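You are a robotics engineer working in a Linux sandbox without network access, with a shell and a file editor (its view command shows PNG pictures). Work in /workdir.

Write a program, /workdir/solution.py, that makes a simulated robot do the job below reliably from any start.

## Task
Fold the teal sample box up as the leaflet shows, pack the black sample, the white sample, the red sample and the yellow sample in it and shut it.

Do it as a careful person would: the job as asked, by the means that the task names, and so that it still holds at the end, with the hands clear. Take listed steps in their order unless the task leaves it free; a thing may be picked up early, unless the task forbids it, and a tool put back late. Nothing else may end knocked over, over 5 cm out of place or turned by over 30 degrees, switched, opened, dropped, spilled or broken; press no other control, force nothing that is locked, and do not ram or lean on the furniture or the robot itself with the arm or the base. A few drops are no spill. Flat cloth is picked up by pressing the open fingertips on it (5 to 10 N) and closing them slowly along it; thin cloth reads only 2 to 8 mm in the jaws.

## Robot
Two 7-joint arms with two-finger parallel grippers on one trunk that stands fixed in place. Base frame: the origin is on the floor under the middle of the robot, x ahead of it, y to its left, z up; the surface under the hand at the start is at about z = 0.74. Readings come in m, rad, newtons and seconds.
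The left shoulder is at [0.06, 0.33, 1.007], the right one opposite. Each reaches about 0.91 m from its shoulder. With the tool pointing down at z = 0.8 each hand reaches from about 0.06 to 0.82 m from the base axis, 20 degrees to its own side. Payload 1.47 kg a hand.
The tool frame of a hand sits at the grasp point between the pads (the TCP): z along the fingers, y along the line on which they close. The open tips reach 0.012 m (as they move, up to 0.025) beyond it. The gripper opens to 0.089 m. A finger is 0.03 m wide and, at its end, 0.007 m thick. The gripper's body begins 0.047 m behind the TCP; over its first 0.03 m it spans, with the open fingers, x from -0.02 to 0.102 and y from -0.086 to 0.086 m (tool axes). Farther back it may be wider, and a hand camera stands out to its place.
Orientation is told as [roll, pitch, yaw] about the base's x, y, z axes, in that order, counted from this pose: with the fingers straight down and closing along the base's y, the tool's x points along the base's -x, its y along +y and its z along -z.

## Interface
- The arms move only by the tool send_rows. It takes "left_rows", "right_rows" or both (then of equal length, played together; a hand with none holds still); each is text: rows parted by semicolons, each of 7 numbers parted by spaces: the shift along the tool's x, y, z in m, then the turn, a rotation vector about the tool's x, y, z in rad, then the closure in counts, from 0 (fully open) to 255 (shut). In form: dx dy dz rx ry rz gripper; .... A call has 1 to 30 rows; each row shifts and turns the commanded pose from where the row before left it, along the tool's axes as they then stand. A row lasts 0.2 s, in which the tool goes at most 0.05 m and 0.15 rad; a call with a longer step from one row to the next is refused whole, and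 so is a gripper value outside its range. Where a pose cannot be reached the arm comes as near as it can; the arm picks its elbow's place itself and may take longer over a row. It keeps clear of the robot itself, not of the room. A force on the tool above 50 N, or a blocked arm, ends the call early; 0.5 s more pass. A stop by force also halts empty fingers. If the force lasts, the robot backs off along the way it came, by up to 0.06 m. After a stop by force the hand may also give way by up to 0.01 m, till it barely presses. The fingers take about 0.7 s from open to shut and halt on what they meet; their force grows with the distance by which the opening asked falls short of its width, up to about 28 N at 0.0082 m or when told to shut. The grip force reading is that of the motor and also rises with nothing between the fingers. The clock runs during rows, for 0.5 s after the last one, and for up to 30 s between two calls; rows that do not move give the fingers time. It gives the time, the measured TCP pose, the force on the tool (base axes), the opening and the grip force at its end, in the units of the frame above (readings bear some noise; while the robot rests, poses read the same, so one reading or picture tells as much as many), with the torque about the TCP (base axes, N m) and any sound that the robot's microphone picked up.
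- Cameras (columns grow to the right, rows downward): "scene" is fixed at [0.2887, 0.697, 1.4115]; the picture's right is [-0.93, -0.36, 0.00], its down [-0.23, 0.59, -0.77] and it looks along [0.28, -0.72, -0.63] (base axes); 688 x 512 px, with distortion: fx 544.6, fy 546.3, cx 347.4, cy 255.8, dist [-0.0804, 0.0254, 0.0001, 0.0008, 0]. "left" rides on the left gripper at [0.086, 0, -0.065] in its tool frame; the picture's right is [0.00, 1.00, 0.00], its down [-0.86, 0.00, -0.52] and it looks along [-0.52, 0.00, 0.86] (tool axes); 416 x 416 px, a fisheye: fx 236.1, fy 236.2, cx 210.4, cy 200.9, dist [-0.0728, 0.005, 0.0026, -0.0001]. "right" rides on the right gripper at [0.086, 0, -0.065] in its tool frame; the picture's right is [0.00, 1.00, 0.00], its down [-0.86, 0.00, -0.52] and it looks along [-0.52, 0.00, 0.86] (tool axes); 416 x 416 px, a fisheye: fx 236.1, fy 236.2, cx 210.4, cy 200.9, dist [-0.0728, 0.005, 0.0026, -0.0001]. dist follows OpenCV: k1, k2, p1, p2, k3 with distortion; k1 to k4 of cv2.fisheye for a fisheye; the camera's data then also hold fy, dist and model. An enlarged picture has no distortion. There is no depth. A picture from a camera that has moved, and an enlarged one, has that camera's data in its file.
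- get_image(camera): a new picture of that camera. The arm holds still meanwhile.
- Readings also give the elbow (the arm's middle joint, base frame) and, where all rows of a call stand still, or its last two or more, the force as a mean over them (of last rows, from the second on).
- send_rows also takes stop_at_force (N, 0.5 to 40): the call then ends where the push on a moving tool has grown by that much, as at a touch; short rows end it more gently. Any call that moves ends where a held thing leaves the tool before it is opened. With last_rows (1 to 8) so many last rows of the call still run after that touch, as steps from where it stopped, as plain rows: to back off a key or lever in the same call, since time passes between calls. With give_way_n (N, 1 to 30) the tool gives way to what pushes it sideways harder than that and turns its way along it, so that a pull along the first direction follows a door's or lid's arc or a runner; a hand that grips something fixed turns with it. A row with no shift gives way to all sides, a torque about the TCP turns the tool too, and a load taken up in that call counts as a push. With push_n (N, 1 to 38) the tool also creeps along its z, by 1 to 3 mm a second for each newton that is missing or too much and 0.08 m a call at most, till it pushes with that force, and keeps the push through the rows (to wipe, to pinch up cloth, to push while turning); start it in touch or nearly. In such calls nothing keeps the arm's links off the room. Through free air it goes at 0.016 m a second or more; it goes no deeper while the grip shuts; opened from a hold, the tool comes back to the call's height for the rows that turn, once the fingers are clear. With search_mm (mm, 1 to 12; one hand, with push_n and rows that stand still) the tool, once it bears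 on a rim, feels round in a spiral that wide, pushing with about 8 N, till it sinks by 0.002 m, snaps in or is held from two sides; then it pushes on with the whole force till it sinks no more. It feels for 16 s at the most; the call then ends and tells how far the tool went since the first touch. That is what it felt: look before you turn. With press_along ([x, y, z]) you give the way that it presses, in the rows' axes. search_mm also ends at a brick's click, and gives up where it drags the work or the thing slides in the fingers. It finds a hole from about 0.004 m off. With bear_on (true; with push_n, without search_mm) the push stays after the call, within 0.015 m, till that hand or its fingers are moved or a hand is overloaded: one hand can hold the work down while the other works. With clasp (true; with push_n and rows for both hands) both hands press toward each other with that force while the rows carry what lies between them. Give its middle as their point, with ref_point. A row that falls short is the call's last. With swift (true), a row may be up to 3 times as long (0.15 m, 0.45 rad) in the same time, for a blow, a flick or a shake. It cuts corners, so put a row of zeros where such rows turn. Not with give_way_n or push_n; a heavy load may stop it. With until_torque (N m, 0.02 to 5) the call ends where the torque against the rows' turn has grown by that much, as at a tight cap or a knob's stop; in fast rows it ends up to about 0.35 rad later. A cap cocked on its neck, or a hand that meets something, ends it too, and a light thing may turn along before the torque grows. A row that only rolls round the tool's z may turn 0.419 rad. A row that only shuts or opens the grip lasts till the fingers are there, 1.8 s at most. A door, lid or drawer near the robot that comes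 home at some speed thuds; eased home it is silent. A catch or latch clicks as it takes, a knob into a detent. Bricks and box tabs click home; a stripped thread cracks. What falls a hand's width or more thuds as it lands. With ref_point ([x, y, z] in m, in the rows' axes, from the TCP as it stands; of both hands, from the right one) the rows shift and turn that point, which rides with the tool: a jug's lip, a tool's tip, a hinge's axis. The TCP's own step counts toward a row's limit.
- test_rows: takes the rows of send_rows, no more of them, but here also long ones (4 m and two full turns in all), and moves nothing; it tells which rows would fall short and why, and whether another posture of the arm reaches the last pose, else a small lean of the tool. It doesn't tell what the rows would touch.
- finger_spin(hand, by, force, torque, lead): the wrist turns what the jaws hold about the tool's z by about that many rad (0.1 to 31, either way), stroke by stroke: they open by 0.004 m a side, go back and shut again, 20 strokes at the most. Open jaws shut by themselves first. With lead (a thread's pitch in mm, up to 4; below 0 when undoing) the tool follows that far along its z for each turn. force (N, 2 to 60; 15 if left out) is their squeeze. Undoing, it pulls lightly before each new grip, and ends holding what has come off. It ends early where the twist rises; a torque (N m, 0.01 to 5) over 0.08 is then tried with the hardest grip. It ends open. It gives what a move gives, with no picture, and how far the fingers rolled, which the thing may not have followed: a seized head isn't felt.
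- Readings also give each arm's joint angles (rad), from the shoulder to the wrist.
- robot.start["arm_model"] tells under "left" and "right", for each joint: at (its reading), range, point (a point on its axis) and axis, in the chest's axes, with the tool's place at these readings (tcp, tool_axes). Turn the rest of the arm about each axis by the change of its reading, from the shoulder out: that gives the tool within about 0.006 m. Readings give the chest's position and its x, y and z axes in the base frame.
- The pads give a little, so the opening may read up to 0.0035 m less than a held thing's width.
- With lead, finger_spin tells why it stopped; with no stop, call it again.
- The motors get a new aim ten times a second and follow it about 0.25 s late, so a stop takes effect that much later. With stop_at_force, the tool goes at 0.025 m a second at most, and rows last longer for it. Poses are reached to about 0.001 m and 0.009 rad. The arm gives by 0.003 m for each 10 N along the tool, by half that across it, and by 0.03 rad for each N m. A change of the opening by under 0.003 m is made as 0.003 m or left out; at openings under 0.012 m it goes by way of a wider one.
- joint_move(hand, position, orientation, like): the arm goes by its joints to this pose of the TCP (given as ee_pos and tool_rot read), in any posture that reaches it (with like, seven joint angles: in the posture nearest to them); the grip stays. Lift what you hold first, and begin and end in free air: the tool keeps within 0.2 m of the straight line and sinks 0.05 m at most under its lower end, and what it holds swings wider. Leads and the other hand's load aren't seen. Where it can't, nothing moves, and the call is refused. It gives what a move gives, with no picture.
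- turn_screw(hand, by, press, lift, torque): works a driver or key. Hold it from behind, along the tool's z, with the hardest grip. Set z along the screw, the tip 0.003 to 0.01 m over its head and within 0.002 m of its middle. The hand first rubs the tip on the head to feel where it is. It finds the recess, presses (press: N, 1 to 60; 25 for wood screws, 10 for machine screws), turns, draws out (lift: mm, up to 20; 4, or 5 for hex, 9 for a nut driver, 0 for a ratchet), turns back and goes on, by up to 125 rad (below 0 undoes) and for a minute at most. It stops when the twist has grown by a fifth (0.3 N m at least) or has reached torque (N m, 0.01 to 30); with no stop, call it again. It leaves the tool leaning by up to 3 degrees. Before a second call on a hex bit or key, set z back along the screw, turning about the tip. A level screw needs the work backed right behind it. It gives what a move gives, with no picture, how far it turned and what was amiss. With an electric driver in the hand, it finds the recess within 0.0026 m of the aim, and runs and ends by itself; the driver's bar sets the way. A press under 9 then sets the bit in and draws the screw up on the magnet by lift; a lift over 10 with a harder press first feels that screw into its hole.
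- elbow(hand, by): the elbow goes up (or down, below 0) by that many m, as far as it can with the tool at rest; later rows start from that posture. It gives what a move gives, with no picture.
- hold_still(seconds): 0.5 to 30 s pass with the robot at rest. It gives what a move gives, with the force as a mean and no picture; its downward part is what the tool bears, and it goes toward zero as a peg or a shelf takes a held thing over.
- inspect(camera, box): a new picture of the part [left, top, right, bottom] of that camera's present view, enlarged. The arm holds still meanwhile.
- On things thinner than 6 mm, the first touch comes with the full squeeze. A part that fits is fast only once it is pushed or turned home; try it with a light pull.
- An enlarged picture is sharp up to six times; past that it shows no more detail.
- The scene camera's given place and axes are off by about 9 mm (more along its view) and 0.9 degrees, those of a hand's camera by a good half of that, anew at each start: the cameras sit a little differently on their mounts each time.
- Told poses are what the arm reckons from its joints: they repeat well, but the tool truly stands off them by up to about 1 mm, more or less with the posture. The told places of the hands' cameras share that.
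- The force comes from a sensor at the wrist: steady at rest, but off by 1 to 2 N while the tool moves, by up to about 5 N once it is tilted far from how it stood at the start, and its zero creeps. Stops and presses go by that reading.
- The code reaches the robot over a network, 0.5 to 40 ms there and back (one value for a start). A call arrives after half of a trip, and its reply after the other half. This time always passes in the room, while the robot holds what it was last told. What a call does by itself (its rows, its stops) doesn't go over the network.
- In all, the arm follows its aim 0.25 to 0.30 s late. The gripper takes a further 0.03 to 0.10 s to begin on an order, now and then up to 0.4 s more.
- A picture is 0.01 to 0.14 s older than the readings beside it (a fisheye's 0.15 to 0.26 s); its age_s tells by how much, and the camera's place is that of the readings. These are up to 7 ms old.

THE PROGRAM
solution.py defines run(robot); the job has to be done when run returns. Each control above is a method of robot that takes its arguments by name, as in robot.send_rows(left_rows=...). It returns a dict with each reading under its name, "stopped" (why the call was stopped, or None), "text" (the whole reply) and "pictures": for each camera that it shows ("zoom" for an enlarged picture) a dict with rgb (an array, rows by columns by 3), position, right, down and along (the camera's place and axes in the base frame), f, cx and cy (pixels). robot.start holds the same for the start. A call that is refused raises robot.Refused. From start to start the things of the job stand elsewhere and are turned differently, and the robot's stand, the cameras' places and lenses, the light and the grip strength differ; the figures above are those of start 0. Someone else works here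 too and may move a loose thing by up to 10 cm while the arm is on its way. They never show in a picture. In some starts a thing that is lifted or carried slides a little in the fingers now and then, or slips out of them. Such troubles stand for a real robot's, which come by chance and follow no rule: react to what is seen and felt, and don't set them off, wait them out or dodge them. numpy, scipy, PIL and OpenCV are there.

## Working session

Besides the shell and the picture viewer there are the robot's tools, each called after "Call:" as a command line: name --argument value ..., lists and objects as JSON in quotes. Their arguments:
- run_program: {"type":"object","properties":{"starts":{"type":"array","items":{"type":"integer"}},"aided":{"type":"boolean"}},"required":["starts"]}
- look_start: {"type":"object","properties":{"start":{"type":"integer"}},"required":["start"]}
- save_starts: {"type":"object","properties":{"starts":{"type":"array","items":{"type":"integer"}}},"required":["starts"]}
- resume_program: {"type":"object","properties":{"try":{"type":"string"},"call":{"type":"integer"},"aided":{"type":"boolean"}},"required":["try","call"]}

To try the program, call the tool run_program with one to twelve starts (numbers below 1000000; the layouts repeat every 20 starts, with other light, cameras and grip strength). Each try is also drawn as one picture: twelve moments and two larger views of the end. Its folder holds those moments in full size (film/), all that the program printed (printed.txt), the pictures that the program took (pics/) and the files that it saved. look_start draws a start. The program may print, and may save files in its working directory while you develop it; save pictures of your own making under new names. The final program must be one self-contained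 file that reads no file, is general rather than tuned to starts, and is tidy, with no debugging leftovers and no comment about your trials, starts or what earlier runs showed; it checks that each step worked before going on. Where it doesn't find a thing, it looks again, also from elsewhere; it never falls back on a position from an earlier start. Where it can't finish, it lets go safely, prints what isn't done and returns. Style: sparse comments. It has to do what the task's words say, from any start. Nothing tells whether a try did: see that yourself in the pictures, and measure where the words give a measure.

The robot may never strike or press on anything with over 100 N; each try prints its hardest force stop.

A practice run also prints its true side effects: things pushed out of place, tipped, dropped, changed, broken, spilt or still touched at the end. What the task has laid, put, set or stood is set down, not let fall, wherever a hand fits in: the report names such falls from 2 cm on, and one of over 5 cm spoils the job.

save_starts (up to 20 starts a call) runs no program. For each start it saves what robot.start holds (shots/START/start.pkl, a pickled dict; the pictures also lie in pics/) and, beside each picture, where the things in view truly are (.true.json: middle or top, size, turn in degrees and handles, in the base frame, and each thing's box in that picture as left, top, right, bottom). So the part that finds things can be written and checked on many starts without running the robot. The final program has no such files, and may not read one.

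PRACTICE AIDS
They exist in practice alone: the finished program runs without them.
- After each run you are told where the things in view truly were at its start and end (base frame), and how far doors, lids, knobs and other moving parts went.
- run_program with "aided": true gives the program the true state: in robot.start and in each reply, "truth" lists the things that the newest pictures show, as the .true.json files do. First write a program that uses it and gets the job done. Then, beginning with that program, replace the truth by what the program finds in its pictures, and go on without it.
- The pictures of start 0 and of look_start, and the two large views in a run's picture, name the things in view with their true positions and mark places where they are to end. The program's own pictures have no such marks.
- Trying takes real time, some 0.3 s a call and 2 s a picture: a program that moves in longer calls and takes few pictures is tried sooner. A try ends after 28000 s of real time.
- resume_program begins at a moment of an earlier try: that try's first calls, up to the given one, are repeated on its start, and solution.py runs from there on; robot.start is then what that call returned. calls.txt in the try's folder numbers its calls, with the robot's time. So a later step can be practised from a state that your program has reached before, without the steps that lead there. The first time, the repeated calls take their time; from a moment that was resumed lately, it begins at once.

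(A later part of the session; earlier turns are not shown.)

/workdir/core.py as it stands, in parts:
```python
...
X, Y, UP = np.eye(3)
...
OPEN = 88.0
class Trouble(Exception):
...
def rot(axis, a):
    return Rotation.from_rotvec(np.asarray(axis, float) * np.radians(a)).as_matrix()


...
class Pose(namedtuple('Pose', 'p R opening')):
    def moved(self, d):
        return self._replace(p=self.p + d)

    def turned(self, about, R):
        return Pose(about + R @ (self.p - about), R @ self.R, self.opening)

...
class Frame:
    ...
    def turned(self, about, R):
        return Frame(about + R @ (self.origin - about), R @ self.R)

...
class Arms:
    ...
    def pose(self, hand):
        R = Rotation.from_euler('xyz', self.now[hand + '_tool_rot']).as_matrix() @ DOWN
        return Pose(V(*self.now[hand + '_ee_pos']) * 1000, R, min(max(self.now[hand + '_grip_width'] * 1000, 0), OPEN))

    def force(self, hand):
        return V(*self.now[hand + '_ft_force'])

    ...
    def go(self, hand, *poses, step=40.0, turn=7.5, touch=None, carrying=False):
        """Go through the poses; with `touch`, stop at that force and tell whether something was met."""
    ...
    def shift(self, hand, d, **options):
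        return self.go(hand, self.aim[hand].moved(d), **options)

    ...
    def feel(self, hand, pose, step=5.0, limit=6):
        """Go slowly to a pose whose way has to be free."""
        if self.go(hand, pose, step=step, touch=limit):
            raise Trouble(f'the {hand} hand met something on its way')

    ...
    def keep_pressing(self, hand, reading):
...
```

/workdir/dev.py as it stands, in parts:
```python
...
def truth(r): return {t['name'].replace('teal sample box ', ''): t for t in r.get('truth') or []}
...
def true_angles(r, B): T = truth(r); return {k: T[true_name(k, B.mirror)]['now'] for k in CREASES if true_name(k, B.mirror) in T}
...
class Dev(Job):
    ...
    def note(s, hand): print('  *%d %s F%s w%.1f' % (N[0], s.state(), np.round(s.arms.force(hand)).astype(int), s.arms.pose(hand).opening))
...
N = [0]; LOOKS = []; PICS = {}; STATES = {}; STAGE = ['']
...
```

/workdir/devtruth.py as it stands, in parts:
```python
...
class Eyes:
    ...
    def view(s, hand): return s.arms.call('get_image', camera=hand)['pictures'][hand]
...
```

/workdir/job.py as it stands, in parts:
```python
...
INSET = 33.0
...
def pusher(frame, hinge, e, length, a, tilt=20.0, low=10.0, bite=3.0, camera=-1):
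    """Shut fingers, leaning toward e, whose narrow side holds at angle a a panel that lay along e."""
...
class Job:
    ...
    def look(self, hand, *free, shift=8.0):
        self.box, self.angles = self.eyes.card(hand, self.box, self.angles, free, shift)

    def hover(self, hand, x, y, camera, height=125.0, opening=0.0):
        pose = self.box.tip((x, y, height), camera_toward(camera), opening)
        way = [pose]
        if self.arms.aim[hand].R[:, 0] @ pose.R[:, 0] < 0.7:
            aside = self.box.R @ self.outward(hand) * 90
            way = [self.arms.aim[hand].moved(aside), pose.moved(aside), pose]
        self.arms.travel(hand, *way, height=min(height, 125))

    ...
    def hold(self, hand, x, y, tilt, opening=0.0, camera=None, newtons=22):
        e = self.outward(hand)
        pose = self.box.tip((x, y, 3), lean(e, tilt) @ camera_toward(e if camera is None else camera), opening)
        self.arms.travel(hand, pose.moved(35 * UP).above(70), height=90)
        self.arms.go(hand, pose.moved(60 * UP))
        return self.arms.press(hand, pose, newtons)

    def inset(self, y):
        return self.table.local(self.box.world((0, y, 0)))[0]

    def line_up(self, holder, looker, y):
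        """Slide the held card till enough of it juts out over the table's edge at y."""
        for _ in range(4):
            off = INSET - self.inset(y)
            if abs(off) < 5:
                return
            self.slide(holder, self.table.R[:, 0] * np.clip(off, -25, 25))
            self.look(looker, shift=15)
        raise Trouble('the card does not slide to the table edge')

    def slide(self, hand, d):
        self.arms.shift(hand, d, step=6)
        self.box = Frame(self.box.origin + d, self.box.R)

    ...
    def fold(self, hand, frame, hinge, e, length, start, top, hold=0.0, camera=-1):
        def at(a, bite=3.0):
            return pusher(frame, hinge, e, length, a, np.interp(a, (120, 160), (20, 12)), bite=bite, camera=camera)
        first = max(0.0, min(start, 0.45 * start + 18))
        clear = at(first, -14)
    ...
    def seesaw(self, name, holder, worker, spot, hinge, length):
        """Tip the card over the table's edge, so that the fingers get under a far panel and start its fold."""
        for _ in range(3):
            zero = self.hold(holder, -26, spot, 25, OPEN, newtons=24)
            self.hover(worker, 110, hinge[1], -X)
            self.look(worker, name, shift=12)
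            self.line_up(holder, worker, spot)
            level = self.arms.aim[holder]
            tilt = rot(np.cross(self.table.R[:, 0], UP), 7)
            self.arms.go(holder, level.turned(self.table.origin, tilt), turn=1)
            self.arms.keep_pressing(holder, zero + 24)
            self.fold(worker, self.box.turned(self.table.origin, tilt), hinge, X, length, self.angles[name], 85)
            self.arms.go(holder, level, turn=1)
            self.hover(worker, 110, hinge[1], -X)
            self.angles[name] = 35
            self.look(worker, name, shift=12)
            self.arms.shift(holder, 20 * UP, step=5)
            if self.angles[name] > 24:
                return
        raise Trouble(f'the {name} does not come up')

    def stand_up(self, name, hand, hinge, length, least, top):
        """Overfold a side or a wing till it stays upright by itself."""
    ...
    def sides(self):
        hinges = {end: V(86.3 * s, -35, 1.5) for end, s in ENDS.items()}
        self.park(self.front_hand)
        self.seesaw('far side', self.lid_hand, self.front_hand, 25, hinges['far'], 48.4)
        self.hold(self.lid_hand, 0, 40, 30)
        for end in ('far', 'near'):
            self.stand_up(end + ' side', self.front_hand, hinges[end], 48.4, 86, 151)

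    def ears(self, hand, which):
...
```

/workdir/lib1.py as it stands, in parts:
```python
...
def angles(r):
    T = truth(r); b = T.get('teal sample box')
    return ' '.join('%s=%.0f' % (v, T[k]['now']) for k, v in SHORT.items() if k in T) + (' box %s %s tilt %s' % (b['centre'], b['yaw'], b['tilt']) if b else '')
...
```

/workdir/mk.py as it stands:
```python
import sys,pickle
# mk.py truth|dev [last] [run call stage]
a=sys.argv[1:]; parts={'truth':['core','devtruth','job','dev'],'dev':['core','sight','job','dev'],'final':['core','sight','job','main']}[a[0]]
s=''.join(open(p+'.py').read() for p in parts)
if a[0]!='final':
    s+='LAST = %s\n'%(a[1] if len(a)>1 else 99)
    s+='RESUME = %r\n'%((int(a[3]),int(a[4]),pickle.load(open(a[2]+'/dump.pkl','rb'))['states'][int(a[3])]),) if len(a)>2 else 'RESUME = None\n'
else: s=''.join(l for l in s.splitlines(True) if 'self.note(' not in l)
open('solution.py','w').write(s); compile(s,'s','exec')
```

Call:
run_program --starts '[16]' --aided true

```text
start 16: the program ran to its end; ended at 211 s after 115 calls; force stops 0; side effects: sample box is still touched; picture: runs/034_start16/film.png
truly, at the start (base frame, m): teal sample box middle [0.457, 0.032, 0.741], turned 14.0 degrees; black sample middle [0.399, 0.427, 0.761], turned -94.0 degrees; teal sample box inside top [0.456, 0.033, 0.743], turned 14.0 degrees; white sample middle [0.495, 0.421, 0.761], turned -94.0 degrees; red sample middle [0.667, -0.288, 0.761], turned 105.0 degrees; yellow sample middle [0.574, -0.314, 0.761], turned 105.0 degrees; teal sample box lid middle [0.409, 0.222, 0.741], turned to 0.0 degrees (shut 90.0, open 0.0); teal sample box back wall middle [0.432, 0.129, 0.741], turned to -0.0 degrees (shut 90.0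, open 0.0); teal sample box right lid wing middle [0.506, 0.249, 0.741], turned to 0.0 degrees (shut 90.0, open 0.0); teal sample box left lid wing middle [0.311, 0.201, 0.741], turned to 0.0 degrees (shut 90.0, open 0.0); teal sample box lid flap middle [0.387, 0.31, 0.741], turned to 0.0 degrees (shut 90.0, open 0.0); teal sample box right back ear middle [0.54, 0.155, 0.741], turned to 0.0 degrees (shut 90.0, open 0.0); teal sample box left back ear middle [0.325, 0.102, 0.741], turned to 0.0 degrees (shut 90.0, open 0.0); teal sample box right side middle [0.564, 0.058, 0.741], turned to 0.0 degrees (shut 90.0, open 0.0); teal sample box left side middle [0.349, 0.005, 0.741], turned to 0.0 degrees (shut 90.0, open 0.0); parts board middle [0.447, 0.424, 0.746], turned -94.0 degrees
truly, at the end (base frame, m): teal sample box middle [0.323, -0.06, 0.741], turned -2.0 degrees; black sample middle [0.399, 0.427, 0.761], turned -94.0 degrees; teal sample box inside top [0.323, -0.058, 0.743], turned -2.0 degrees; white sample middle [0.495, 0.421, 0.761], turned -94.0 degrees; red sample middle [0.667, -0.288, 0.761], turned 105.0 degrees; yellow sample middle [0.574, -0.314, 0.761], turned 105.0 degrees; teal sample box back wall middle [0.327, 0.041, 0.741], turned to 0.0 degrees (shut 90.0, open 0.0); teal sample box left side middle [0.213, -0.056, 0.742], turned to 0.0 degrees (shut 90.0, open 0.0); teal sample box left front ear middle [0.209, -0.158, 0.742], turned to -0.0 degrees (shut 90.0, open 0.0); teal sample box right side middle [0.409, -0.063, 0.766], turned to 92.3 degrees (shut 90.0, open 0.0); teal sample box right back ear middle [0.427, 0.032, 0.766], turned to -32.7 degrees (shut 90.0, open 0.0); teal sample box left back ear middle [0.217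, 0.045, 0.742], turned to 0.0 degrees (shut 90.0, open 0.0); teal sample box lid middle [0.331, 0.136, 0.742], turned to -0.0 degrees (shut 90.0, open 0.0); teal sample box front wall middle [0.319, -0.161, 0.742], turned to -0.0 degrees (shut 90.0, open 0.0); teal sample box right front ear middle [0.421, -0.162, 0.766], turned to -32.7 degrees (shut 90.0, open 0.0); teal sample box right lid wing middle [0.432, 0.135, 0.742], turned to 0.0 degrees (shut 90.0, open 0.0)
truly, parts that move: teal sample box lid turns from 90 (shut) to 0 (open) degrees: 0 at the start, 0 to 0 on the way, -0 at the end; teal sample box back wall turns from 90 (shut) to 0 (open) degrees: -0 at the start, -0 to -0 on the way, 0 at the end; teal sample box right lid wing turns from 90 (shut) to 0 (open) degrees: 0 at the start, 0 to 0 on the way, 0 at the end; teal sample box left lid wing turns from 90 (shut) to 0 (open) degrees: 0 at the start, 0 to 0 on the way, 0 at the end; teal sample box lid flap turns from 90 (shut) to 0 (open) degrees: 0 at the start, 0 to 0 on the way, -0 at the end; teal sample box right back ear turns from 90 (shut) to 0 (open) degrees: 0 at the start, -60 to 0 on the way, -32.7 at the end; teal sample box left back ear turns from 90 (shut) to 0 (open) degrees: 0 at the start, 0 to 0 on the way, 0 at the end; teal sample box right side turns from 90 (shut) to 0 (open) degrees: 0 at the start, 0 to 155 on the way, 92.3 at the end
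[0] setting the blank at the table edge @0
edge 294.4
  15 in162 y32 13.9 e(0.0 0.0 0.0)  | 
  27 in58 y-41 8.0 e(0.0 0.0 0.0)  | 
  38 in38 y-57 2.2 e(0.0 0.0 0.0)  | 
  54 in38 y-57 2.2 e(0.0 0.0 0.0)  | 
  65 in34 y-59 0.7 e(0.0 0.0 0.0)  | 
[1] the sides @65
  78 in34 y-59 0.7 e(0.0 0.0 0.0) FS:0(+0) |  tilt1
  *84 FS=71 tilt10 F[ 5 -2  0] w0.0
  88 in30 y-60 -0.3 e(0.0 0.0 0.0) FS:34(+0) | FS=34 tilt3
  101 in29 y-59 -0.7 e(0.0 0.0 0.0) FS:34(+0) | 
  *107 FS=155 FFE=-60 FBE=-60 F[2 1 7] w0.0
  110 in29 y-60 -2.2 e(0.0 0.0 0.0) FS:92(+0) | FS=92 FFE=-33 FBE=-33
  113 in29 y-60 -2.2 e(0.0 0.0 0.0) NS:0(+0) | 
  NOTE[115] right hand out of reach, approached as far as the arm can: row 5 (row 5: the arm would meet the robot's body; short by 0.005 m and 0.0 rad)
TROUBLE 115 the right hand cannot reach a pose ['sides', 'stand_up', 'fold', 'feel', 'go']
```

View /workdir/runs/034_start16/film.png

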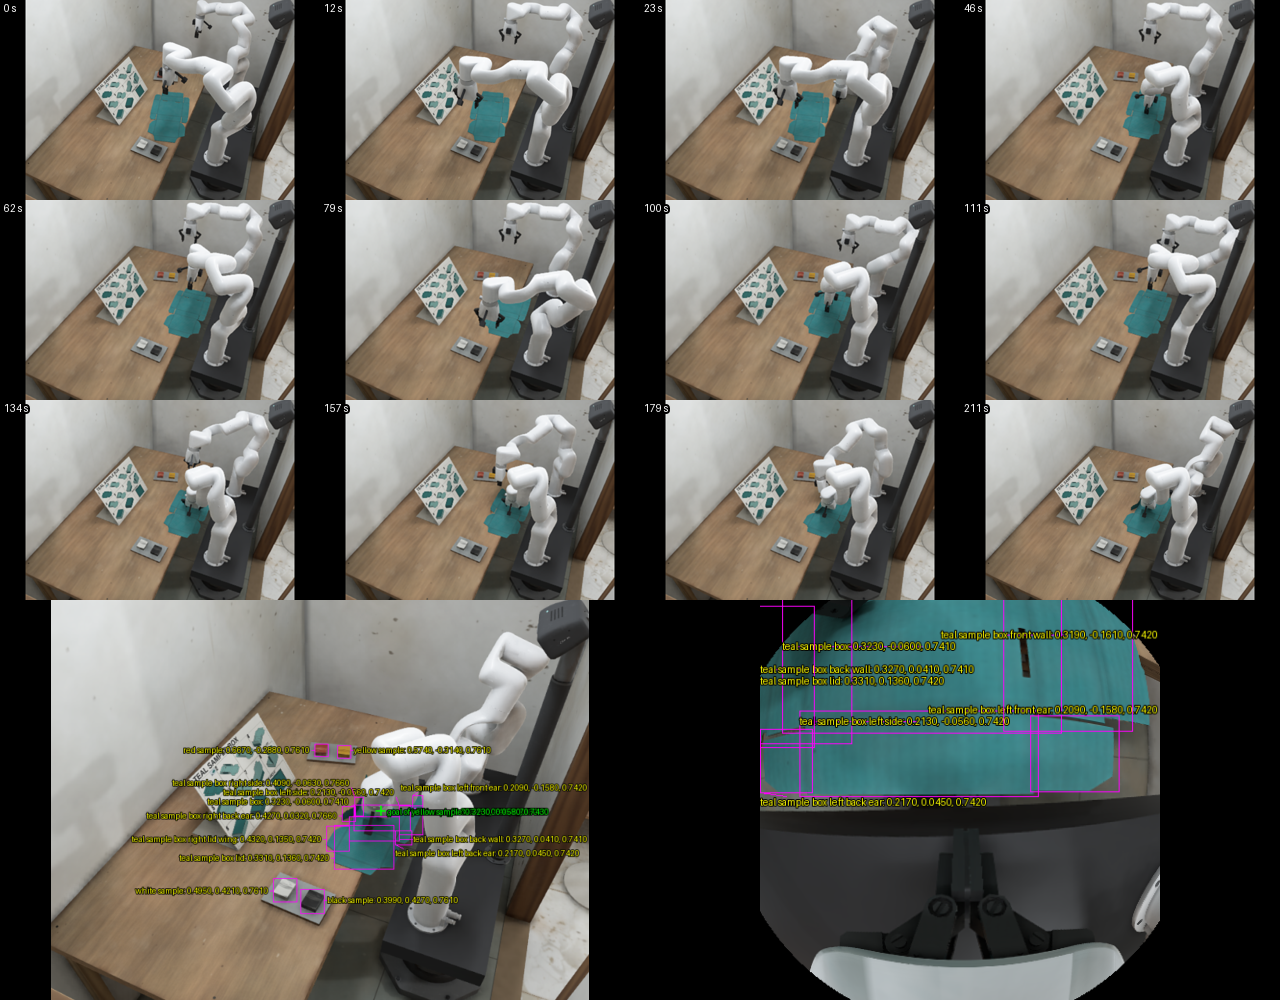

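```bash
cd /workdir && python3 - <<'E'
s=open('job.py').read()
s=s.replace('''    def line_up(self, holder, looker, y):
        """Slide the held card till enough of it juts out over the table's edge at y."""
        for _ in range(4):
            off = INSET - self.inset(y)
            if abs(off) < 5:
                return
            self.slide(holder, self.table.R[:, 0] * np.clip(off, -25, 25))
            self.look(looker, shift=15)
        raise Trouble('the card does not slide to the table edge')
''','''    def line_up(self, holder, looker, y, inset=INSET):
        """Slide the held card till its middle line at y lies this far from the table's edge."""
        for _ in range(5):
            off = inset - self.inset(y)
            if abs(off) < 5:
                return
            self.slide(holder, self.table.R[:, 0] * np.clip(off, -45, 45))
            self.look(looker, shift=15)
        raise Trouble('the card does not slide on the table')

    def clear_of_robot(self, holder, looker, y):
        """Leave room for the fingers between the near panels and the robot's stand."""
        if self.box.origin[0] < 360:
            self.line_up(holder, looker, y, min(370 - self.table.origin[0], 95))
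''')
s=s.replace('''        for end in ('far', 'near'):
            self.stand_up(end + ' side', self.front_hand, hinges[end], 48.4, 86, 151)
''','''        self.stand_up('far side', self.front_hand, hinges['far'], 48.4, 86, 151)
        self.clear_of_robot(self.lid_hand, self.front_hand, 0)
        self.stand_up('near side', self.front_hand, hinges['near'], 48.4, 86, 151)
''')
s=s.replace('''        for end in ('far', 'near'):
            self.stand_up(end + ' wing', self.lid_hand, hinges[end], 41, 90.5, 159)
''','''        self.stand_up('far wing', self.lid_hand, hinges['far'], 41, 90.5, 159)
        self.clear_of_robot(self.front_hand, self.lid_hand, 230)
        self.stand_up('near wing', self.lid_hand, hinges['near'], 41, 90.5, 159)
''')
open('job.py','w').write(s)
E
python3 mk.py truth 99 runs/034_start16 65 1
```

```text
(no output)
```

Call:
resume_program --try "runs/034_start16" --call 65 --aided true

```text
start 16: the program ran to its end; ended at 177 s after 41 calls; force stops 1, the hardest at 57 N; side effects: none; picture: runs/035_start16/film.png
truly, at the start (base frame, m): teal sample box middle [0.457, 0.032, 0.741], turned 14.0 degrees; black sample middle [0.399, 0.427, 0.761], turned -94.0 degrees; teal sample box inside top [0.456, 0.033, 0.743], turned 14.0 degrees; white sample middle [0.495, 0.421, 0.761], turned -94.0 degrees; red sample middle [0.667, -0.288, 0.761], turned 105.0 degrees; yellow sample middle [0.574, -0.314, 0.761], turned 105.0 degrees; teal sample box lid middle [0.409, 0.222, 0.741], turned to 0.0 degrees (shut 90.0, open 0.0); teal sample box back wall middle [0.432, 0.129, 0.741], turned to -0.0 degrees (shut 90.0, open 0.0); teal sample box right lid wing middle [0.506, 0.249, 0.741], turned to 0.0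 degrees (shut 90.0, open 0.0); teal sample box left lid wing middle [0.311, 0.201, 0.741], turned to 0.0 degrees (shut 90.0, open 0.0); teal sample box lid flap middle [0.387, 0.31, 0.741], turned to 0.0 degrees (shut 90.0, open 0.0); teal sample box right back ear middle [0.54, 0.155, 0.741], turned to 0.0 degrees (shut 90.0, open 0.0); teal sample box left back ear middle [0.325, 0.102, 0.741], turned to 0.0 degrees (shut 90.0, open 0.0); teal sample box right side middle [0.564, 0.058, 0.741], turned to 0.0 degrees (shut 90.0, open 0.0); teal sample box left side middle [0.349, 0.005, 0.741], turned to 0.0 degrees (shut 90.0, open 0.0); parts board middle [0.447, 0.424, 0.746], turned -94.0 degrees
truly, at the end (base frame, m): teal sample box middle [0.319, -0.05, 0.742], turned -5.0 degrees; black sample middle [0.399, 0.427, 0.761], turned -94.0 degrees; teal sample box inside top [0.319, -0.048, 0.743], turned -5.0 degrees; white sample middle [0.495, 0.421, 0.761], turned -94.0 degrees; red sample middle [0.667, -0.288, 0.761], turned 105.0 degrees; yellow sample middle [0.574, -0.314, 0.761], turned 105.0 degrees; teal sample box back wall middle [0.328, 0.051, 0.742], turned to 0.1 degrees (shut 90.0, open 0.0); teal sample box left side middle [0.209, -0.041, 0.739], turned to -1.4 degrees (shut 90.0, open 0.0); teal sample box right side middle [0.43, -0.059, 0.745], turned to 1.6 degrees (shut 90.0, open 0.0); teal sample box front wall middle [0.311, -0.15, 0.742], turned to 0.3 degrees (shut 90.0, open 0.0); teal sample box left back ear middle [0.218, 0.059, 0.739], turned to 0.0 degrees (shut 90.0, open 0.0); teal sample box right back ear middle [0.438, 0.041, 0.745], turned to 0.0 degrees (shut 90.0, open 0.0); teal sample box wall top middle [0.309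, -0.178, 0.742], turned to -0.0 degrees (shut 90.0, open 0.0); teal sample box right front ear middle [0.421, -0.161, 0.745], turned to 0.0 degrees (shut 90.0, open 0.0); teal sample box left front ear middle [0.201, -0.143, 0.738], turned to -1.3 degrees (shut 90.0, open 0.0); teal sample box lid middle [0.336, 0.146, 0.742], turned to -0.1 degrees (shut 90.0, open 0.0)
truly, parts that move: teal sample box lid turns from 90 (shut) to 0 (open) degrees: 0 at the start, -0.5 to 0 on the way, -0.1 at the end; teal sample box back wall turns from 90 (shut) to 0 (open) degrees: -0 at the start, -0 to 0.4 on the way, 0.1 at the end; teal sample box right lid wing turns from 90 (shut) to 0 (open) degrees: 0 at the start, 0 to 0 on the way, 0 at the end; teal sample box left lid wing turns from 90 (shut) to 0 (open) degrees: 0 at the start, 0 to 0 on the way, 0 at the end; teal sample box lid flap turns from 90 (shut) to 0 (open) degrees: 0 at the start, 0 to 0 on the way, -0 at the end; teal sample box right back ear turns from 90 (shut) to 0 (open) degrees: 0 at the start, 0 to 0 on the way, 0 at the end; teal sample box left back ear turns from 90 (shut) to 0 (open) degrees: 0 at the start, 0 to 0 on the way, 0 at the end; teal sample box right side turns from 90 (shut) to 0 (open) degrees: 0 at the start, 0 to 6.1 on the way, 1.6 at the end
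[1] the sides @65
  78 in34 y-59 0.7 e(0.0 0.0 0.0) FS:0(+0) |  tilt1
  *84 FS=6 tilt25 F[ 4 -2  1] w0.0
  88 in8 y-52 -6.2 e(0.0 0.0 0.0) FS:2(+0) | NS=-2 NFE=-5 FS=2 tilt6
  100 in9 y-52 -5.9 e(0.0 0.0 0.0) FS:2(+0) | NFE=-2 tilt4
  103 in9 y-51 -5.9 e(0.0 0.0 0.0)  |  tilt8
  105 in14 y-50 -4.3 e(0.0 0.0 0.0)  |  tilt13
  NOTE[106] stopped in row 3 (left hand): the force on the tool passed its limit at 57 N (the readings are from after the stop); the commanded pose is now the measured one
TROUBLE 106 stopped in row 3 (left hand): the force on the tool passed its limit at 57 N (the readings are from after the stop); the commanded pose is now the measured one ['sides', 'seesaw', 'line_up', 'slide', 'shift', 'go']  tilt1
```

```bash
cd /workdir && python3 - <<'E'
s=open('mk.py').read()
s=s.replace("import sys,pickle","import sys,pickle,os").replace("if a[0]!='final':\n","if a[0]!='final':\n    if os.environ.get('EXP'): s+=open(os.environ['EXP']).read()\n")
open('mk.py','w').write(s)
E
cat > x1.py <<'E'
def full(s,tag):
    a=s.arms; T=truth(a.now); b=T.get('teal sample box',{})
    print('  %s %d FS=%s tilt%s x%s H F%s T%s w%.1f | W F%s'%(tag,N[0],true_angles(a.now,s.box).get('far side'),b.get('tilt'),b.get('centre'),np.round(a.force('left'),0),np.round(a.now['left_torque'],2),a.pose('left').opening,np.round(a.force('right'),1)))
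def seesaw(self, name, holder, worker, spot, hinge, length):
    zero = self.hold(holder, -26, spot, 25, OPEN, newtons=24)
    self.hover(worker, 110, hinge[1], -X)
    self.look(worker, name, shift=12)
    level = self.arms.aim[holder]; full(self,'level')
    tilt = rot(np.cross(self.table.R[:, 0], UP), 7)
    self.arms.go(holder, level.turned(self.table.origin, tilt), turn=1); full(self,'tilted')
    self.arms.keep_pressing(holder, zero + 24); full(self,'pressed')
    frame=self.box.turned(self.table.origin, tilt)
    at=lambda a,bite=3.0: pusher(frame,hinge,X,length,a,20,bite=bite)
    self.arms.go(worker, at(0,-14).moved(45*UP)); self.arms.feel(worker, at(0,-14)); full(self,'down')
    for b in (-2,0,1.5,3): self.arms.go(worker, at(0,b),step=5); full(self,'bite%.1f'%b)
    for a in (4,8,12,16,22,30,40,50): self.arms.go(worker, at(a),step=5); full(self,'a%d'%a)
    self.eyes.view(holder); self.eyes.view('scene')
    raise Trouble('end')
Dev.seesaw=seesaw
E
EXP=x1.py python3 mk.py truth 99 runs/034_start16 65 1
```

```text
(no output)
```

Call:
resume_program --try "runs/034_start16" --call 65 --aided true

```text
start 16: the program ran to its end; ended at 158 s after 34 calls; force stops 0; side effects: sample box is still touched; picture: runs/036_start16/film.png
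truly, at the start (base frame, m): teal sample box middle [0.457, 0.032, 0.741], turned 14.0 degrees; black sample middle [0.399, 0.427, 0.761], turned -94.0 degrees; teal sample box inside top [0.456, 0.033, 0.743], turned 14.0 degrees; white sample middle [0.495, 0.421, 0.761], turned -94.0 degrees; red sample middle [0.667, -0.288, 0.761], turned 105.0 degrees; yellow sample middle [0.574, -0.314, 0.761], turned 105.0 degrees; teal sample box lid middle [0.409, 0.222, 0.741], turned to 0.0 degrees (shut 90.0, open 0.0); teal sample box back wall middle [0.432, 0.129, 0.741], turned to -0.0 degrees (shut 90.0, open 0.0); teal sample box right lid wing middle [0.506, 0.249, 0.741], turned to 0.0 degrees (shut 90.0, open 0.0); teal sample box left lid wing middle [0.311, 0.201, 0.741], turned to 0.0 degrees (shut 90.0, open 0.0); teal sample box lid flap middle [0.387, 0.31, 0.741], turned to 0.0 degrees (shut 90.0, open 0.0); teal sample box right back ear middle [0.54, 0.155, 0.741], turned to 0.0 degrees (shut 90.0, open 0.0); teal sample box left back ear middle [0.325, 0.102, 0.741], turned to 0.0 degrees (shut 90.0, open 0.0); teal sample box right side middle [0.564, 0.058, 0.741], turned to 0.0 degrees (shut 90.0, open 0.0); teal sample box left side middle [0.349, 0.005, 0.741], turned to 0.0 degrees (shut 90.0, open 0.0); parts board middle [0.447, 0.424, 0.746], turned -94.0 degrees
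truly, at the end (base frame, m): teal sample box middle [0.313, -0.056, 0.745], turned -3.0 degrees; black sample middle [0.399, 0.427, 0.761], turned -94.0 degrees; teal sample box inside top [0.313, -0.055, 0.746], turned -3.0 degrees; white sample middle [0.495, 0.421, 0.761], turned -94.0 degrees; red sample middle [0.667, -0.288, 0.761], turned 105.0 degrees; yellow sample middle [0.574, -0.314, 0.761], turned 105.0 degrees; teal sample box right side middle [0.421, -0.063, 0.77], turned to 0.7 degrees (shut 90.0, open 0.0); teal sample box back wall middle [0.319, 0.044, 0.746], turned to 0.0 degrees (shut 90.0, open 0.0); teal sample box right front ear middle [0.415, -0.165, 0.768], turned to 0.0 degrees (shut 90.0, open 0.0); teal sample box left side middle [0.205, -0.05, 0.72], turned to 0.0 degrees (shut 90.0, open 0.0); teal sample box front wall middle [0.307, -0.157, 0.743], turned to 0.0 degrees (shut 90.0, open 0.0); teal sample box left back ear middle [0.211, 0.05, 0.721], turned to 0.0 degrees (shut 90.0, open 0.0); teal sample box right back ear middle [0.426, 0.037, 0.771], turned to 0.0 degrees (shut 90.0, open 0.0); teal sample box wall top middle [0.306, -0.184, 0.743], turned to 0.0 degrees (shut 90.0, open 0.0); teal sample box left front ear middle [0.2, -0.152, 0.718], turned to -0.0 degrees (shut 90.0, open 0.0); teal sample box lid middle [0.324, 0.139, 0.747], turned to -0.0 degrees (shut 90.0, open 0.0)
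truly, parts that move: teal sample box lid turns from 90 (shut) to 0 (open) degrees: 0 at the start, 0 to 0 on the way, -0 at the end; teal sample box back wall turns from 90 (shut) to 0 (open) degrees: -0 at the start, -0 to -0 on the way, 0 at the end; teal sample box right lid wing turns from 90 (shut) to 0 (open) degrees: 0 at the start, 0 to 0 on the way, 0 at the end; teal sample box left lid wing turns from 90 (shut) to 0 (open) degrees: 0 at the start, 0 to 0 on the way, 0 at the end; teal sample box lid flap turns from 90 (shut) to 0 (open) degrees: 0 at the start, 0 to 0 on the way, 0 at the end; teal sample box right back ear turns from 90 (shut) to 0 (open) degrees: 0 at the start, 0 to 0 on the way, 0 at the end; teal sample box left back ear turns from 90 (shut) to 0 (open) degrees: 0 at the start, 0 to 0 on the way, 0 at the end; teal sample box right side turns from 90 (shut) to 0 (open) degrees: 0 at the start, 0 to 13.9 on the way, 0.7 at the end
[1] the sides @65
  78 in34 y-59 0.7 e(0.0 0.0 0.0) FS:0(+0) |  tilt1
  level 78 FS=0.0 tilt1 x[0.329, -0.059, 0.742] H F[-2.  2. 23.] T[ 0.23  0.12 -0.09] w88.0 | W F[0.2 0.4 0. ]
  tilted 79 FS=0.0 tilt8 x[0.328, -0.059, 0.746] H F[-3.  2. 21.] T[0.15 0.08 0.1 ] w88.0 | W F[ 0.3 -0.1  0.5]
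  pressed 82 FS=0.0 tilt8 x[0.328, -0.059, 0.746] H F[-4.  2. 23.] T[0.21 0.07 0.07] w88.0 | W F[0.3 0.  0.4]
  down 84 FS=0.0 tilt8 x[0.328, -0.059, 0.746] H F[-3.  2. 24.] T[0.22 0.09 0.05] w88.0 | W F[ 0.3 -0.2  0.8]
  bite-2.0 85 FS=0.0 tilt8 x[0.328, -0.06, 0.746] H F[-3.  2. 23.] T[0.22 0.06 0.04] w88.0 | W F[ 0.5 -0.1  0.3]
  bite0.0 86 FS=0.0 tilt8 x[0.328, -0.06, 0.746] H F[-4.  2. 23.] T[0.22 0.08 0.03] w88.0 | W F[ 1.  -0.3  0.7]
  bite1.5 87 FS=0.0 tilt8 x[0.328, -0.06, 0.746] H F[-4.  2. 23.] T[0.23 0.11 0.04] w88.0 | W F[2.8 0.4 1.1]
  bite3.0 88 FS=0.0 tilt8 x[0.328, -0.06, 0.746] H F[-3.  2. 23.] T[ 0.25  0.   -0.07] w88.0 | W F[ 4.  -0.3  1.1]
  a4 89 FS=2.8 tilt9 x[0.328, -0.06, 0.746] H F[-2.  2. 23.] T[ 0.28 -0.03 -0.14] w88.0 | W F[4.4 0.4 0.5]
  a8 90 FS=5.4 tilt9 x[0.328, -0.06, 0.746] H F[-3.  2. 22.] T[ 0.28 -0.17 -0.16] w88.0 | W F[ 5.5  0.5 -0.3]
  a12 91 FS=7.1 tilt9 x[0.328, -0.06, 0.746] H F[-4.  2. 22.] T[ 0.25 -0.24 -0.14] w88.0 | W F[ 5.1  0.8 -0.5]
  a16 92 FS=9.0 tilt10 x[0.327, -0.06, 0.746] H F[-2.  1. 21.] T[ 0.23 -0.32 -0.1 ] w88.0 | W F[ 5.9 -0.5 -0.7]
  a22 93 FS=11.6 tilt11 x[0.326, -0.06, 0.746] H F[-2.  0. 20.] T[ 0.18 -0.46 -0.1 ] w88.0 | W F[ 5.2 -0.7 -1.6]
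  a30 94 FS=13.9 tilt11 x[0.325, -0.06, 0.747] H F[-1. -1. 19.] T[ 0.23 -0.54 -0.12] w88.0 | W F[ 5.1 -1.5 -2. ]
  a40 95 FS=13.5 tilt13 x[0.319, -0.059, 0.746] H F[-1. -1. 17.] T[ 0.18 -0.48 -0.08] w88.0 | W F[ 3.8 -1.1 -1.9]
  a50 97 FS=0.7 tilt13 x[0.313, -0.056, 0.745] H F[-1.  1.  4.] T[0.04 0.01 0.02] w88.0 | W F[0.1 0.5 0.5]
TROUBLE 99 end ['sides', 'seesaw']  tilt13
```

```bash
cd /workdir && sed -i 's/self.hold(holder, -26, spot, 25, OPEN, newtons=24)/self.hold(holder, -4, spot, 25, OPEN, newtons=32)/; s/zero + 24/zero + 32/; s/for a in (4,8,12,16,22,30,40,50)/for a in (8,16,22,30,40,50,60,75)/' x1.py && EXP=x1.py python3 mk.py truth 99 runs/034_start16 65 1
```

```text
(no output)
```

Call:
resume_program --try "runs/034_start16" --call 65 --aided true

```text
start 16: the program ran to its end; ended at 156 s after 32 calls; force stops 0; side effects: sample box is still touched; picture: runs/037_start16/film.png
truly, at the start (base frame, m): teal sample box middle [0.457, 0.032, 0.741], turned 14.0 degrees; black sample middle [0.399, 0.427, 0.761], turned -94.0 degrees; teal sample box inside top [0.456, 0.033, 0.743], turned 14.0 degrees; white sample middle [0.495, 0.421, 0.761], turned -94.0 degrees; red sample middle [0.667, -0.288, 0.761], turned 105.0 degrees; yellow sample middle [0.574, -0.314, 0.761], turned 105.0 degrees; teal sample box lid middle [0.409, 0.222, 0.741], turned to 0.0 degrees (shut 90.0, open 0.0); teal sample box back wall middle [0.432, 0.129, 0.741], turned to -0.0 degrees (shut 90.0, open 0.0); teal sample box right lid wing middle [0.506, 0.249, 0.741], turned to 0.0 degrees (shut 90.0, open 0.0); teal sample box left lid wing middle [0.311, 0.201, 0.741], turned to 0.0 degrees (shut 90.0, open 0.0); teal sample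 box lid flap middle [0.387, 0.31, 0.741], turned to 0.0 degrees (shut 90.0, open 0.0); teal sample box right back ear middle [0.54, 0.155, 0.741], turned to 0.0 degrees (shut 90.0, open 0.0); teal sample box left back ear middle [0.325, 0.102, 0.741], turned to 0.0 degrees (shut 90.0, open 0.0); teal sample box right side middle [0.564, 0.058, 0.741], turned to 0.0 degrees (shut 90.0, open 0.0); teal sample box left side middle [0.349, 0.005, 0.741], turned to 0.0 degrees (shut 90.0, open 0.0); parts board middle [0.447, 0.424, 0.746], turned -94.0 degrees
truly, at the end (base frame, m): teal sample box middle [0.329, -0.061, 0.744], turned 0.0 degrees; black sample middle [0.399, 0.427, 0.761], turned -94.0 degrees; teal sample box inside top [0.329, -0.059, 0.745], turned 0.0 degrees; white sample middle [0.495, 0.421, 0.761], turned -94.0 degrees; red sample middle [0.667, -0.288, 0.761], turned 105.0 degrees; yellow sample middle [0.574, -0.314, 0.761], turned 105.0 degrees; teal sample box right side middle [0.438, -0.061, 0.76], turned to 18.5 degrees (shut 90.0, open 0.0); teal sample box back wall middle [0.329, 0.04, 0.744], turned to 0.0 degrees (shut 90.0, open 0.0); teal sample box right front ear middle [0.437, -0.163, 0.759], turned to 0.0 degrees (shut 90.0, open 0.0); teal sample box left side middle [0.219, -0.06, 0.735], turned to 0.0 degrees (shut 90.0, open 0.0); teal sample box left back ear middle [0.219, 0.04, 0.735], turned to 0.0 degrees (shut 90.0, open 0.0); teal sample box front wall middle [0.329, -0.161, 0.744], turned to 0.0 degrees (shut 90.0, open 0.0); teal sample box right back ear middle [0.438, 0.039, 0.759], turned to 0.0 degrees (shut 90.0, open 0.0); teal sample box wall top middle [0.329, -0.189, 0.744], turned to 0.0 degrees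 (shut 90.0, open 0.0); teal sample box left front ear middle [0.219, -0.163, 0.735], turned to -0.0 degrees (shut 90.0, open 0.0); teal sample box lid middle [0.33, 0.136, 0.744], turned to -0.0 degrees (shut 90.0, open 0.0)
truly, parts that move: teal sample box lid turns from 90 (shut) to 0 (open) degrees: 0 at the start, 0 to 0 on the way, -0 at the end; teal sample box back wall turns from 90 (shut) to 0 (open) degrees: -0 at the start, -0 to -0 on the way, 0 at the end; teal sample box right lid wing turns from 90 (shut) to 0 (open) degrees: 0 at the start, 0 to 0 on the way, 0 at the end; teal sample box left lid wing turns from 90 (shut) to 0 (open) degrees: 0 at the start, 0 to 0 on the way, 0 at the end; teal sample box lid flap turns from 90 (shut) to 0 (open) degrees: 0 at the start, 0 to 0 on the way, 0 at the end; teal sample box right back ear turns from 90 (shut) to 0 (open) degrees: 0 at the start, 0 to 0 on the way, 0 at the end; teal sample box left back ear turns from 90 (shut) to 0 (open) degrees: 0 at the start, 0 to 0 on the way, 0 at the end; teal sample box right side turns from 90 (shut) to 0 (open) degrees: 0 at the start, 0 to 40.6 on the way, 18.5 at the end
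[1] the sides @65
  79 in35 y-59 0.7 e(0.0 0.0 0.0) FS:0(+0) | 
  level 79 FS=0.0 tilt0 x[0.329, -0.059, 0.741] H F[-4.  3. 28.] T[ 0.29  0.4  -0.12] w88.0 | W F[ 0.4 -0.2  0.1]
  tilted 80 FS=0.0 tilt5 x[0.329, -0.06, 0.744] H F[-6.  3. 24.] T[ 0.26  0.6  -0.07] w88.0 | W F[ 0.  -0.2  0.3]
  pressed 81 FS=0.0 tilt4 x[0.329, -0.06, 0.744] H F[-8.  4. 31.] T[ 0.37  0.78 -0.08] w88.0 | W F[ 0.  -0.1  0.3]
  down 83 FS=0.0 tilt4 x[0.329, -0.06, 0.744] H F[-7.  4. 31.] T[ 0.37  0.8  -0.16] w88.0 | W F[0.5 0.4 0.5]
  bite-2.0 84 FS=0.1 tilt5 x[0.33, -0.06, 0.744] H F[-8.  4. 30.] T[ 0.36  0.75 -0.14] w88.0 | W F[4.2 1.1 0.6]
  bite0.0 85 FS=0.4 tilt5 x[0.33, -0.06, 0.744] H F[-7.  4. 30.] T[ 0.33  0.71 -0.17] w88.0 | W F[6.1 0.5 0.4]
  bite1.5 86 FS=0.8 tilt5 x[0.33, -0.06, 0.744] H F[-8.  4. 30.] T[ 0.35  0.71 -0.15] w88.0 | W F[8.8 0.6 0.7]
  bite3.0 87 FS=0.9 tilt5 x[0.329, -0.06, 0.744] H F[-8.  4. 30.] T[ 0.38  0.68 -0.22] w88.0 | W F[9.9 0.5 0.4]
  a8 88 FS=7.3 tilt5 x[0.329, -0.06, 0.744] H F[-9.  4. 31.] T[ 0.37  0.52 -0.24] w88.0 | W F[ 9.8 -0.2 -0.2]
  a16 89 FS=13.2 tilt5 x[0.329, -0.06, 0.744] H F[-9.  3. 31.] T[ 0.36  0.41 -0.24] w88.0 | W F[11.4 -1.1 -0.4]
  a22 90 FS=20.2 tilt5 x[0.329, -0.06, 0.744] H F[-9.  4. 30.] T[ 0.35  0.46 -0.25] w88.0 | W F[10.8 -0.1  0.4]
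  a30 91 FS=29.5 tilt5 x[0.329, -0.061, 0.744] H F[-8.  3. 30.] T[ 0.34  0.62 -0.26] w88.0 | W F[ 9.8 -0.5  1.3]
  a40 92 FS=40.6 tilt4 x[0.329, -0.061, 0.744] H F[-8.  3. 30.] T[ 0.32  0.77 -0.23] w88.0 | W F[ 8.7 -1.5  3. ]
  a50 93 FS=18.5 tilt4 x[0.329, -0.061, 0.744] H F[-8.  3. 29.] T[ 0.35  0.75 -0.15] w88.0 | W F[0.  0.3 0.7]
  a60 94 FS=18.5 tilt4 x[0.329, -0.061, 0.744] H F[-8.  3. 29.] T[ 0.32  0.73 -0.21] w88.0 | W F[0.  0.2 0.4]
  a75 95 FS=18.5 tilt4 x[0.329, -0.061, 0.744] H F[-8.  3. 29.] T[ 0.32  0.73 -0.18] w88.0 | W F[0.3 0.  0.8]
TROUBLE 97 end ['sides', 'seesaw'] FS=18 tilt4
```

```bash
cd /workdir && python3 - <<'E'
s=open('job.py').read()
s=s.replace('''            return pusher(frame, hinge, e, length, a, np.interp(a, (120, 160), (20, 12)), bite=bite, camera=camera)
''','''            low = np.interp(a, (0, 20, 50, 80), (11, 16, 16, 10))
            return pusher(frame, hinge, e, length, a, np.interp(a, (120, 160), (20, 12)), low, bite, camera)
''')
a=s.index("        for _ in range(3):\n            zero = self.hold(holder, -26")
b=s.index("            self.arms.go(holder, level, turn=1)")
s=s[:a]+'''        axis = np.cross(self.table.R[:, 0], UP)
        for _ in range(3):
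            if abs(self.inset(spot) - INSET) > 7:
                self.hold(holder, 25, spot, 25)
                self.hover(worker, 110, hinge[1], -X)
                self.line_up(holder, worker, spot)
                self.arms.shift(holder, 20 * UP, step=5)
            zero = self.hold(holder, 22 - self.inset(spot), spot, 25, OPEN, newtons=30)
            self.hover(worker, 110, hinge[1], -X)
            self.look(worker, name, shift=12)
            level = self.arms.aim[holder]
            self.arms.go(holder, level.turned(self.table.origin, rot(axis, 8.5)), turn=1)
            self.arms.keep_pressing(holder, zero + 31)
            self.note(holder)
            self.fold(worker, self.box.turned(self.table.origin, rot(axis, 6)), hinge, X, length, self.angles[name], 80)
'''+s[b:]
open('job.py','w').write(s)
E
python3 mk.py truth 99 runs/034_start16 65 1
```

```text
(no output)
```

Call:
resume_program --try "runs/034_start16" --call 65 --aided true

```text
start 16: the program ran to its end; ended at 381 s after 117 calls; force stops 0; side effects: sample box is still touched; sample box front is still touched; sample box inner is still touched; picture: runs/038_start16/film.png
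truly, at the start (base frame, m): teal sample box middle [0.457, 0.032, 0.741], turned 14.0 degrees; black sample middle [0.399, 0.427, 0.761], turned -94.0 degrees; teal sample box inside top [0.456, 0.033, 0.743], turned 14.0 degrees; white sample middle [0.495, 0.421, 0.761], turned -94.0 degrees; red sample middle [0.667, -0.288, 0.761], turned 105.0 degrees; yellow sample middle [0.574, -0.314, 0.761], turned 105.0 degrees; teal sample box lid middle [0.409, 0.222, 0.741], turned to 0.0 degrees (shut 90.0, open 0.0); teal sample box back wall middle [0.432, 0.129, 0.741], turned to -0.0 degrees (shut 90.0, open 0.0); teal sample box right lid wing middle [0.506, 0.249, 0.741], turned to 0.0 degrees (shut 90.0, open 0.0); teal sample box left lid wing middle [0.311, 0.201, 0.741], turned to 0.0 degrees (shut 90.0, open 0.0); teal sample box lid flap middle [0.387, 0.31, 0.741], turned to 0.0 degrees (shut 90.0, open 0.0); teal sample box right back ear middle [0.54, 0.155, 0.741], turned to 0.0 degrees (shut 90.0, open 0.0); teal sample box left back ear middle [0.325, 0.102, 0.741], turned to 0.0 degrees (shut 90.0, open 0.0); teal sample box right side middle [0.564, 0.058, 0.741], turned to 0.0 degrees (shut 90.0, open 0.0); teal sample box left side middle [0.349, 0.005, 0.741], turned to 0.0 degrees (shut 90.0, open 0.0); parts board middle [0.447, 0.424, 0.746], turned -94.0 degrees
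truly, at the end (base frame, m): teal sample box middle [0.325, -0.065, 0.743], turned 0.0 degrees; black sample middle [0.399, 0.427, 0.761], turned -94.0 degrees; teal sample box inside top [0.325, -0.063, 0.744], turned 0.0 degrees; white sample middle [0.495, 0.421, 0.761], turned -94.0 degrees; red sample middle [0.667, -0.288, 0.761], turned 105.0 degrees; yellow sample middle [0.574, -0.314, 0.761], turned 105.0 degrees; teal sample box front wall middle [0.324, -0.15, 0.767], turned to 68.7 degrees (shut 90.0, open 0.0); teal sample box wall top middle [0.324, -0.157, 0.792], turned to 53.0 degrees (shut 90.0, open 0.0); teal sample box inner wall middle [0.324, -0.132, 0.802], turned to 40.5 degrees (shut 90.0, open 0.0); teal sample box back wall middle [0.326, 0.036, 0.741], turned to 0.9 degrees (shut 90.0, open 0.0); teal sample box left front ear middle [0.266, -0.139, 0.769], turned to 87.4 degrees (shut 90.0, open 0.0); teal sample box right front ear middle [0.381, -0.139, 0.768], turned to 88.5 degrees (shut 90.0, open 0.0); teal sample box left side middle [0.237, -0.064, 0.767], turned to 87.2 degrees (shut 90.0, open 0.0); teal sample box left back ear middle [0.232, 0.035, 0.765], turned to -13.1 degrees (shut 90.0, open 0.0); teal sample box right side middle [0.411, -0.065, 0.767], turned to 90.3 degrees (shut 90.0, open 0.0); teal sample box right back ear middle [0.426, 0.031, 0.765], turned to -31.9 degrees (shut 90.0, open 0.0)
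truly, parts that move: teal sample box lid turns from 90 (shut) to 0 (open) degrees: 0 at the start, -0.1 to 0 on the way, -0 at the end; teal sample box back wall turns from 90 (shut) to 0 (open) degrees: -0 at the start, -0 to 3.7 on the way, 0.9 at the end; teal sample box right lid wing turns from 90 (shut) to 0 (open) degrees: 0 at the start, 0 to 0 on the way, 0 at the end; teal sample box left lid wing turns from 90 (shut) to 0 (open) degrees: 0 at the start, 0 to 0 on the way, 0 at the end; teal sample box lid flap turns from 90 (shut) to 0 (open) degrees: 0 at the start, 0 to 0 on the way, 0 at the end; teal sample box right back ear turns from 90 (shut) to 0 (open) degrees: 0 at the start, -59.1 to 0 on the way, -31.9 at the end; teal sample box left back ear turns from 90 (shut) to 0 (open) degrees: 0 at the start, -27.9 to 0 on the way, -13.1 at the end; teal sample box right side turns from 90 (shut) to 0 (open) degrees: 0 at the start, 0 to 154.7 on the way, 90.3 at the end
[1] the sides @65
  79 in35 y-60 0.0 e(0.0 0.0 0.0) FS:0(+0) | 
  *83  tilt7 F[-8  5 32] w88.0
  *86 FS=77 tilt8 F[ 4  0 -3] w0.0
  90 in35 y-61 -0.3 e(0.0 0.0 0.0) FS:36(+0) | FS=36
  102 in36 y-61 -0.3 e(0.0 0.0 0.0) FS:36(+0) | 
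  *108 FS=155 FFE=-59 FBE=-59 F[6 0 5] w0.0
  111 in35 y-63 -2.2 e(0.0 0.0 0.0) FS:92(+0) | FS=92 FFE=-32 FBE=-32
  113 in69 y-65 -2.2 e(0.0 0.0 0.0)  | 
  115 in76 y-66 -2.2 e(0.0 0.0 0.0)  | 
  118 in77 y-66 -2.2 e(0.0 0.0 0.0) NS:0(+0) | 
  *125 NS=147 NFE=-28 NBE=-28 F[-1 -2 12] w0.0
  128 in84 y-65 -0.8 e(0.0 0.0 0.0) NS:87(+0) | NS=87 NFE=-13 NBE=-13
[2] the front ears @128
   unseen ['far front ear']
  130 in84 y-65 -0.7 e(0.0 0.0 0.0) NFE:-13(+0) FFE:-32(+99) | 
  *135 NFE=156 F[1 0 1] w21.2
  138 in84 y-65 -0.7 e(0.0 0.0 0.0) NFE:87(+0) NS:85(+0) | NS=85 NFE=87
  *143 FFE=155 F[0 0 0] w21.6
  146 in84 y-65 -0.7 e(0.0 0.0 0.0) FFE:86(+0) FS:88(+0) | FS=88 FFE=86
[3] the front wall @146
  148 in48 y-64 0.0 e(0.0 0.0 0.0)  | 
  150 in35 y-65 0.0 e(0.0 0.0 0.0)  | 
  *154 FW=62 WT=8 IW=7 F[ 0 -1  0] w0.0
   unseen ['front wall']
  157 in32 y-64 -0.7 e(0.0 0.0 0.0) FW:30(+99) | WT=1 IW=1
  *161 NS=91 NFE=92 FS=90 FFE=92 FW=91 WT=98 IW=51 F[1 4 7] w0.0
   unseen ['front wall']
  164 in31 y-65 -0.7 e(0.0 0.0 0.0) FW:50(+99) WT:51(+0) | NS=88 NFE=87 FFE=87 WT=51 IW=23
[4] rolling the inner wall in @164
  *168 FW=57 WT=55 IW=25 tilt1 F[ 0 -3  0] w49.2
  *169 FFE=89 FW=82 WT=52 IW=39 BW=4 tilt4 F[ 0 -2 -3] w48.0
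  *173 FW=68 WT=56 BW=2 tilt2 F[ 1  1 -3] w47.6
  *174  tilt1 F[ 0  0 -3] w47.6
  *176 IW=41 tilt1 F[ 0  0 -2] w47.6
  *178 WT=54 tilt1 F[ 0  0 -2] w47.6
  *180  tilt1 F[ 0  0 -2] w47.6
TROUBLE 182 the inner wall does not go home ['roll']  tilt1
```

```bash
cd /workdir && ls runs | tr '\n' ' '; cat runs/026_start7/printed.txt | cut -c1-200 | head -50; grep -l "rock\|-6" e1[0-9].py; cat e14.py | head -60
```

```text
002_start13 003_start7 004_start7 005_start7 006_start7 007_start7 008_start7 009_start7 010_start7 011_start7 012_start7 013_start7 014_start7 015_start7 016_start7 017_start7 018_start7 019_start7 020_start7 021_start7 022_start7 023_start7 024_start7 025_start7 026_start7 027_start7 028_start7 029_start7 030_start7 031_start7 032_start7 033_start16 034_start16 035_start16 036_start16 037_start16 038_start16 start 90,98,18 90,90,90,90 (0.6 1.2 4.2) w48.0/48.0 1.9 0 [0. 0.]
(225, 15, 37) 90,98,33 90,90,90,90 (-1.0 1.0 3.9) w37.9/36.7 1.2 0 [0. 0.]
(235, 2, 40) 90,98,46 90,90,90,90 (-0.5 1.2 3.6) w32.9/32.5 1.4 0 [0. 0.]
(245, -8, 42) 90,98,55 90,90,90,90 (0.8 2.2 2.4) w32.9/32.5 1.2 0 [0. 0.]
(252, -7, 42) 90,98,58 90,90,90,90 (-0.6 3.9 5.2) w30.0/27.5 5.2 0 [0. 0.]
(258, -4, 42) 90,96,61 90,90,90,90 (-1.9 5.8 7.2) w27.6/21.3 9.7 0 [0. 0.]
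(264, -1, 41) 89,85,79 90,90,90,90 (-2.6 3.7 8.1) w22.1/14.8 12.0 0 [ 0. -0.]
(270, 2, 41) 89,78,91 90,90,90,90 (-3.0 4.9 10.1) w17.5/9.8 11.5 0 [ 0. -0.]
shut 89,73,99 90,90,90,90 (-3.4 3.4 10.7) w14.9/0.0 20.3 0 [ 0. -0.]
-6 90,74,106 90,90,90,90 (-0.4 1.4 5.9) w12.4/0.0 19.3 0 [ 0. -0.]
4 90,74,105 90,90,90,90 (-0.8 3.1 8.9) w10.3/0.0 16.4 0 [ 0. -0.]
open 90,78,100 90,90,90,90 (0.0 0.4 -0.2) w30.0/30.0 0.1 0 [ 0. -0.]
LS=90 RS=90 LFE=90 RFE=90 LBE=-25 RBE=-30 FW=90 WT=79 IW=100 BW=0 box [0.44, -0.062, 0.741] -2.0 tilt 0 13
e12.py
e15.py
e17.py
e18.py
e19.py
def run(robot):
    g = Rig(robot); B = true_frame(robot.start); L_, F_ = B.lid, B.front
    Q = rz(180); x = 0; z = 0
    def rep(s, z): print(s, A(g.last, 'FW', 'WT', 'IW'), A(g.last, 'LS', 'RS', 'LFE', 'RFE'), FF(g, F_, z), 'w%.1f/%.1f' % (g.width(F_), g.cmd[F_][2]), g.last[F_ + '_grasp_force'], truth(g.last).get('teal sample box', {}).get('tilt'))
    rep('start', 0)
    for s, dz in (((90, 156), 1), ((90, 162), 3), ((90, 168), 5), ((90, 174), 7), ((90, 180), 8)):
        r = g.go({F_: moved(roll_pose(B, *s, Q, x), dz * UP)}, step=2); rep(s, z)
    p, R, w = g.cmd[F_]
    r = g.go({F_: [(p, R, 0)]}); rep('shut', z); g.call('get_image', camera='right')
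    if A(r, 'IW') < '8' and len(A(r, 'IW')) == 2:
        for i in range(3): r = g.go({F_: g.shifted(F_, 2 * UP)}, step=1); rep('up', z)
    for i in range(3): r = g.go({F_: g.shifted(F_, -2 * UP)}, step=1); rep('down', z)
    p, R, w = g.cmd[F_]
    r = g.go({F_: [(p, R, 40)] * 3}); rep('open', z); r = g.go({F_: g.shifted(F_, 80 * UP)}, step=10); print(angles(r), g.n)
    g.call('get_image', camera='right')
```

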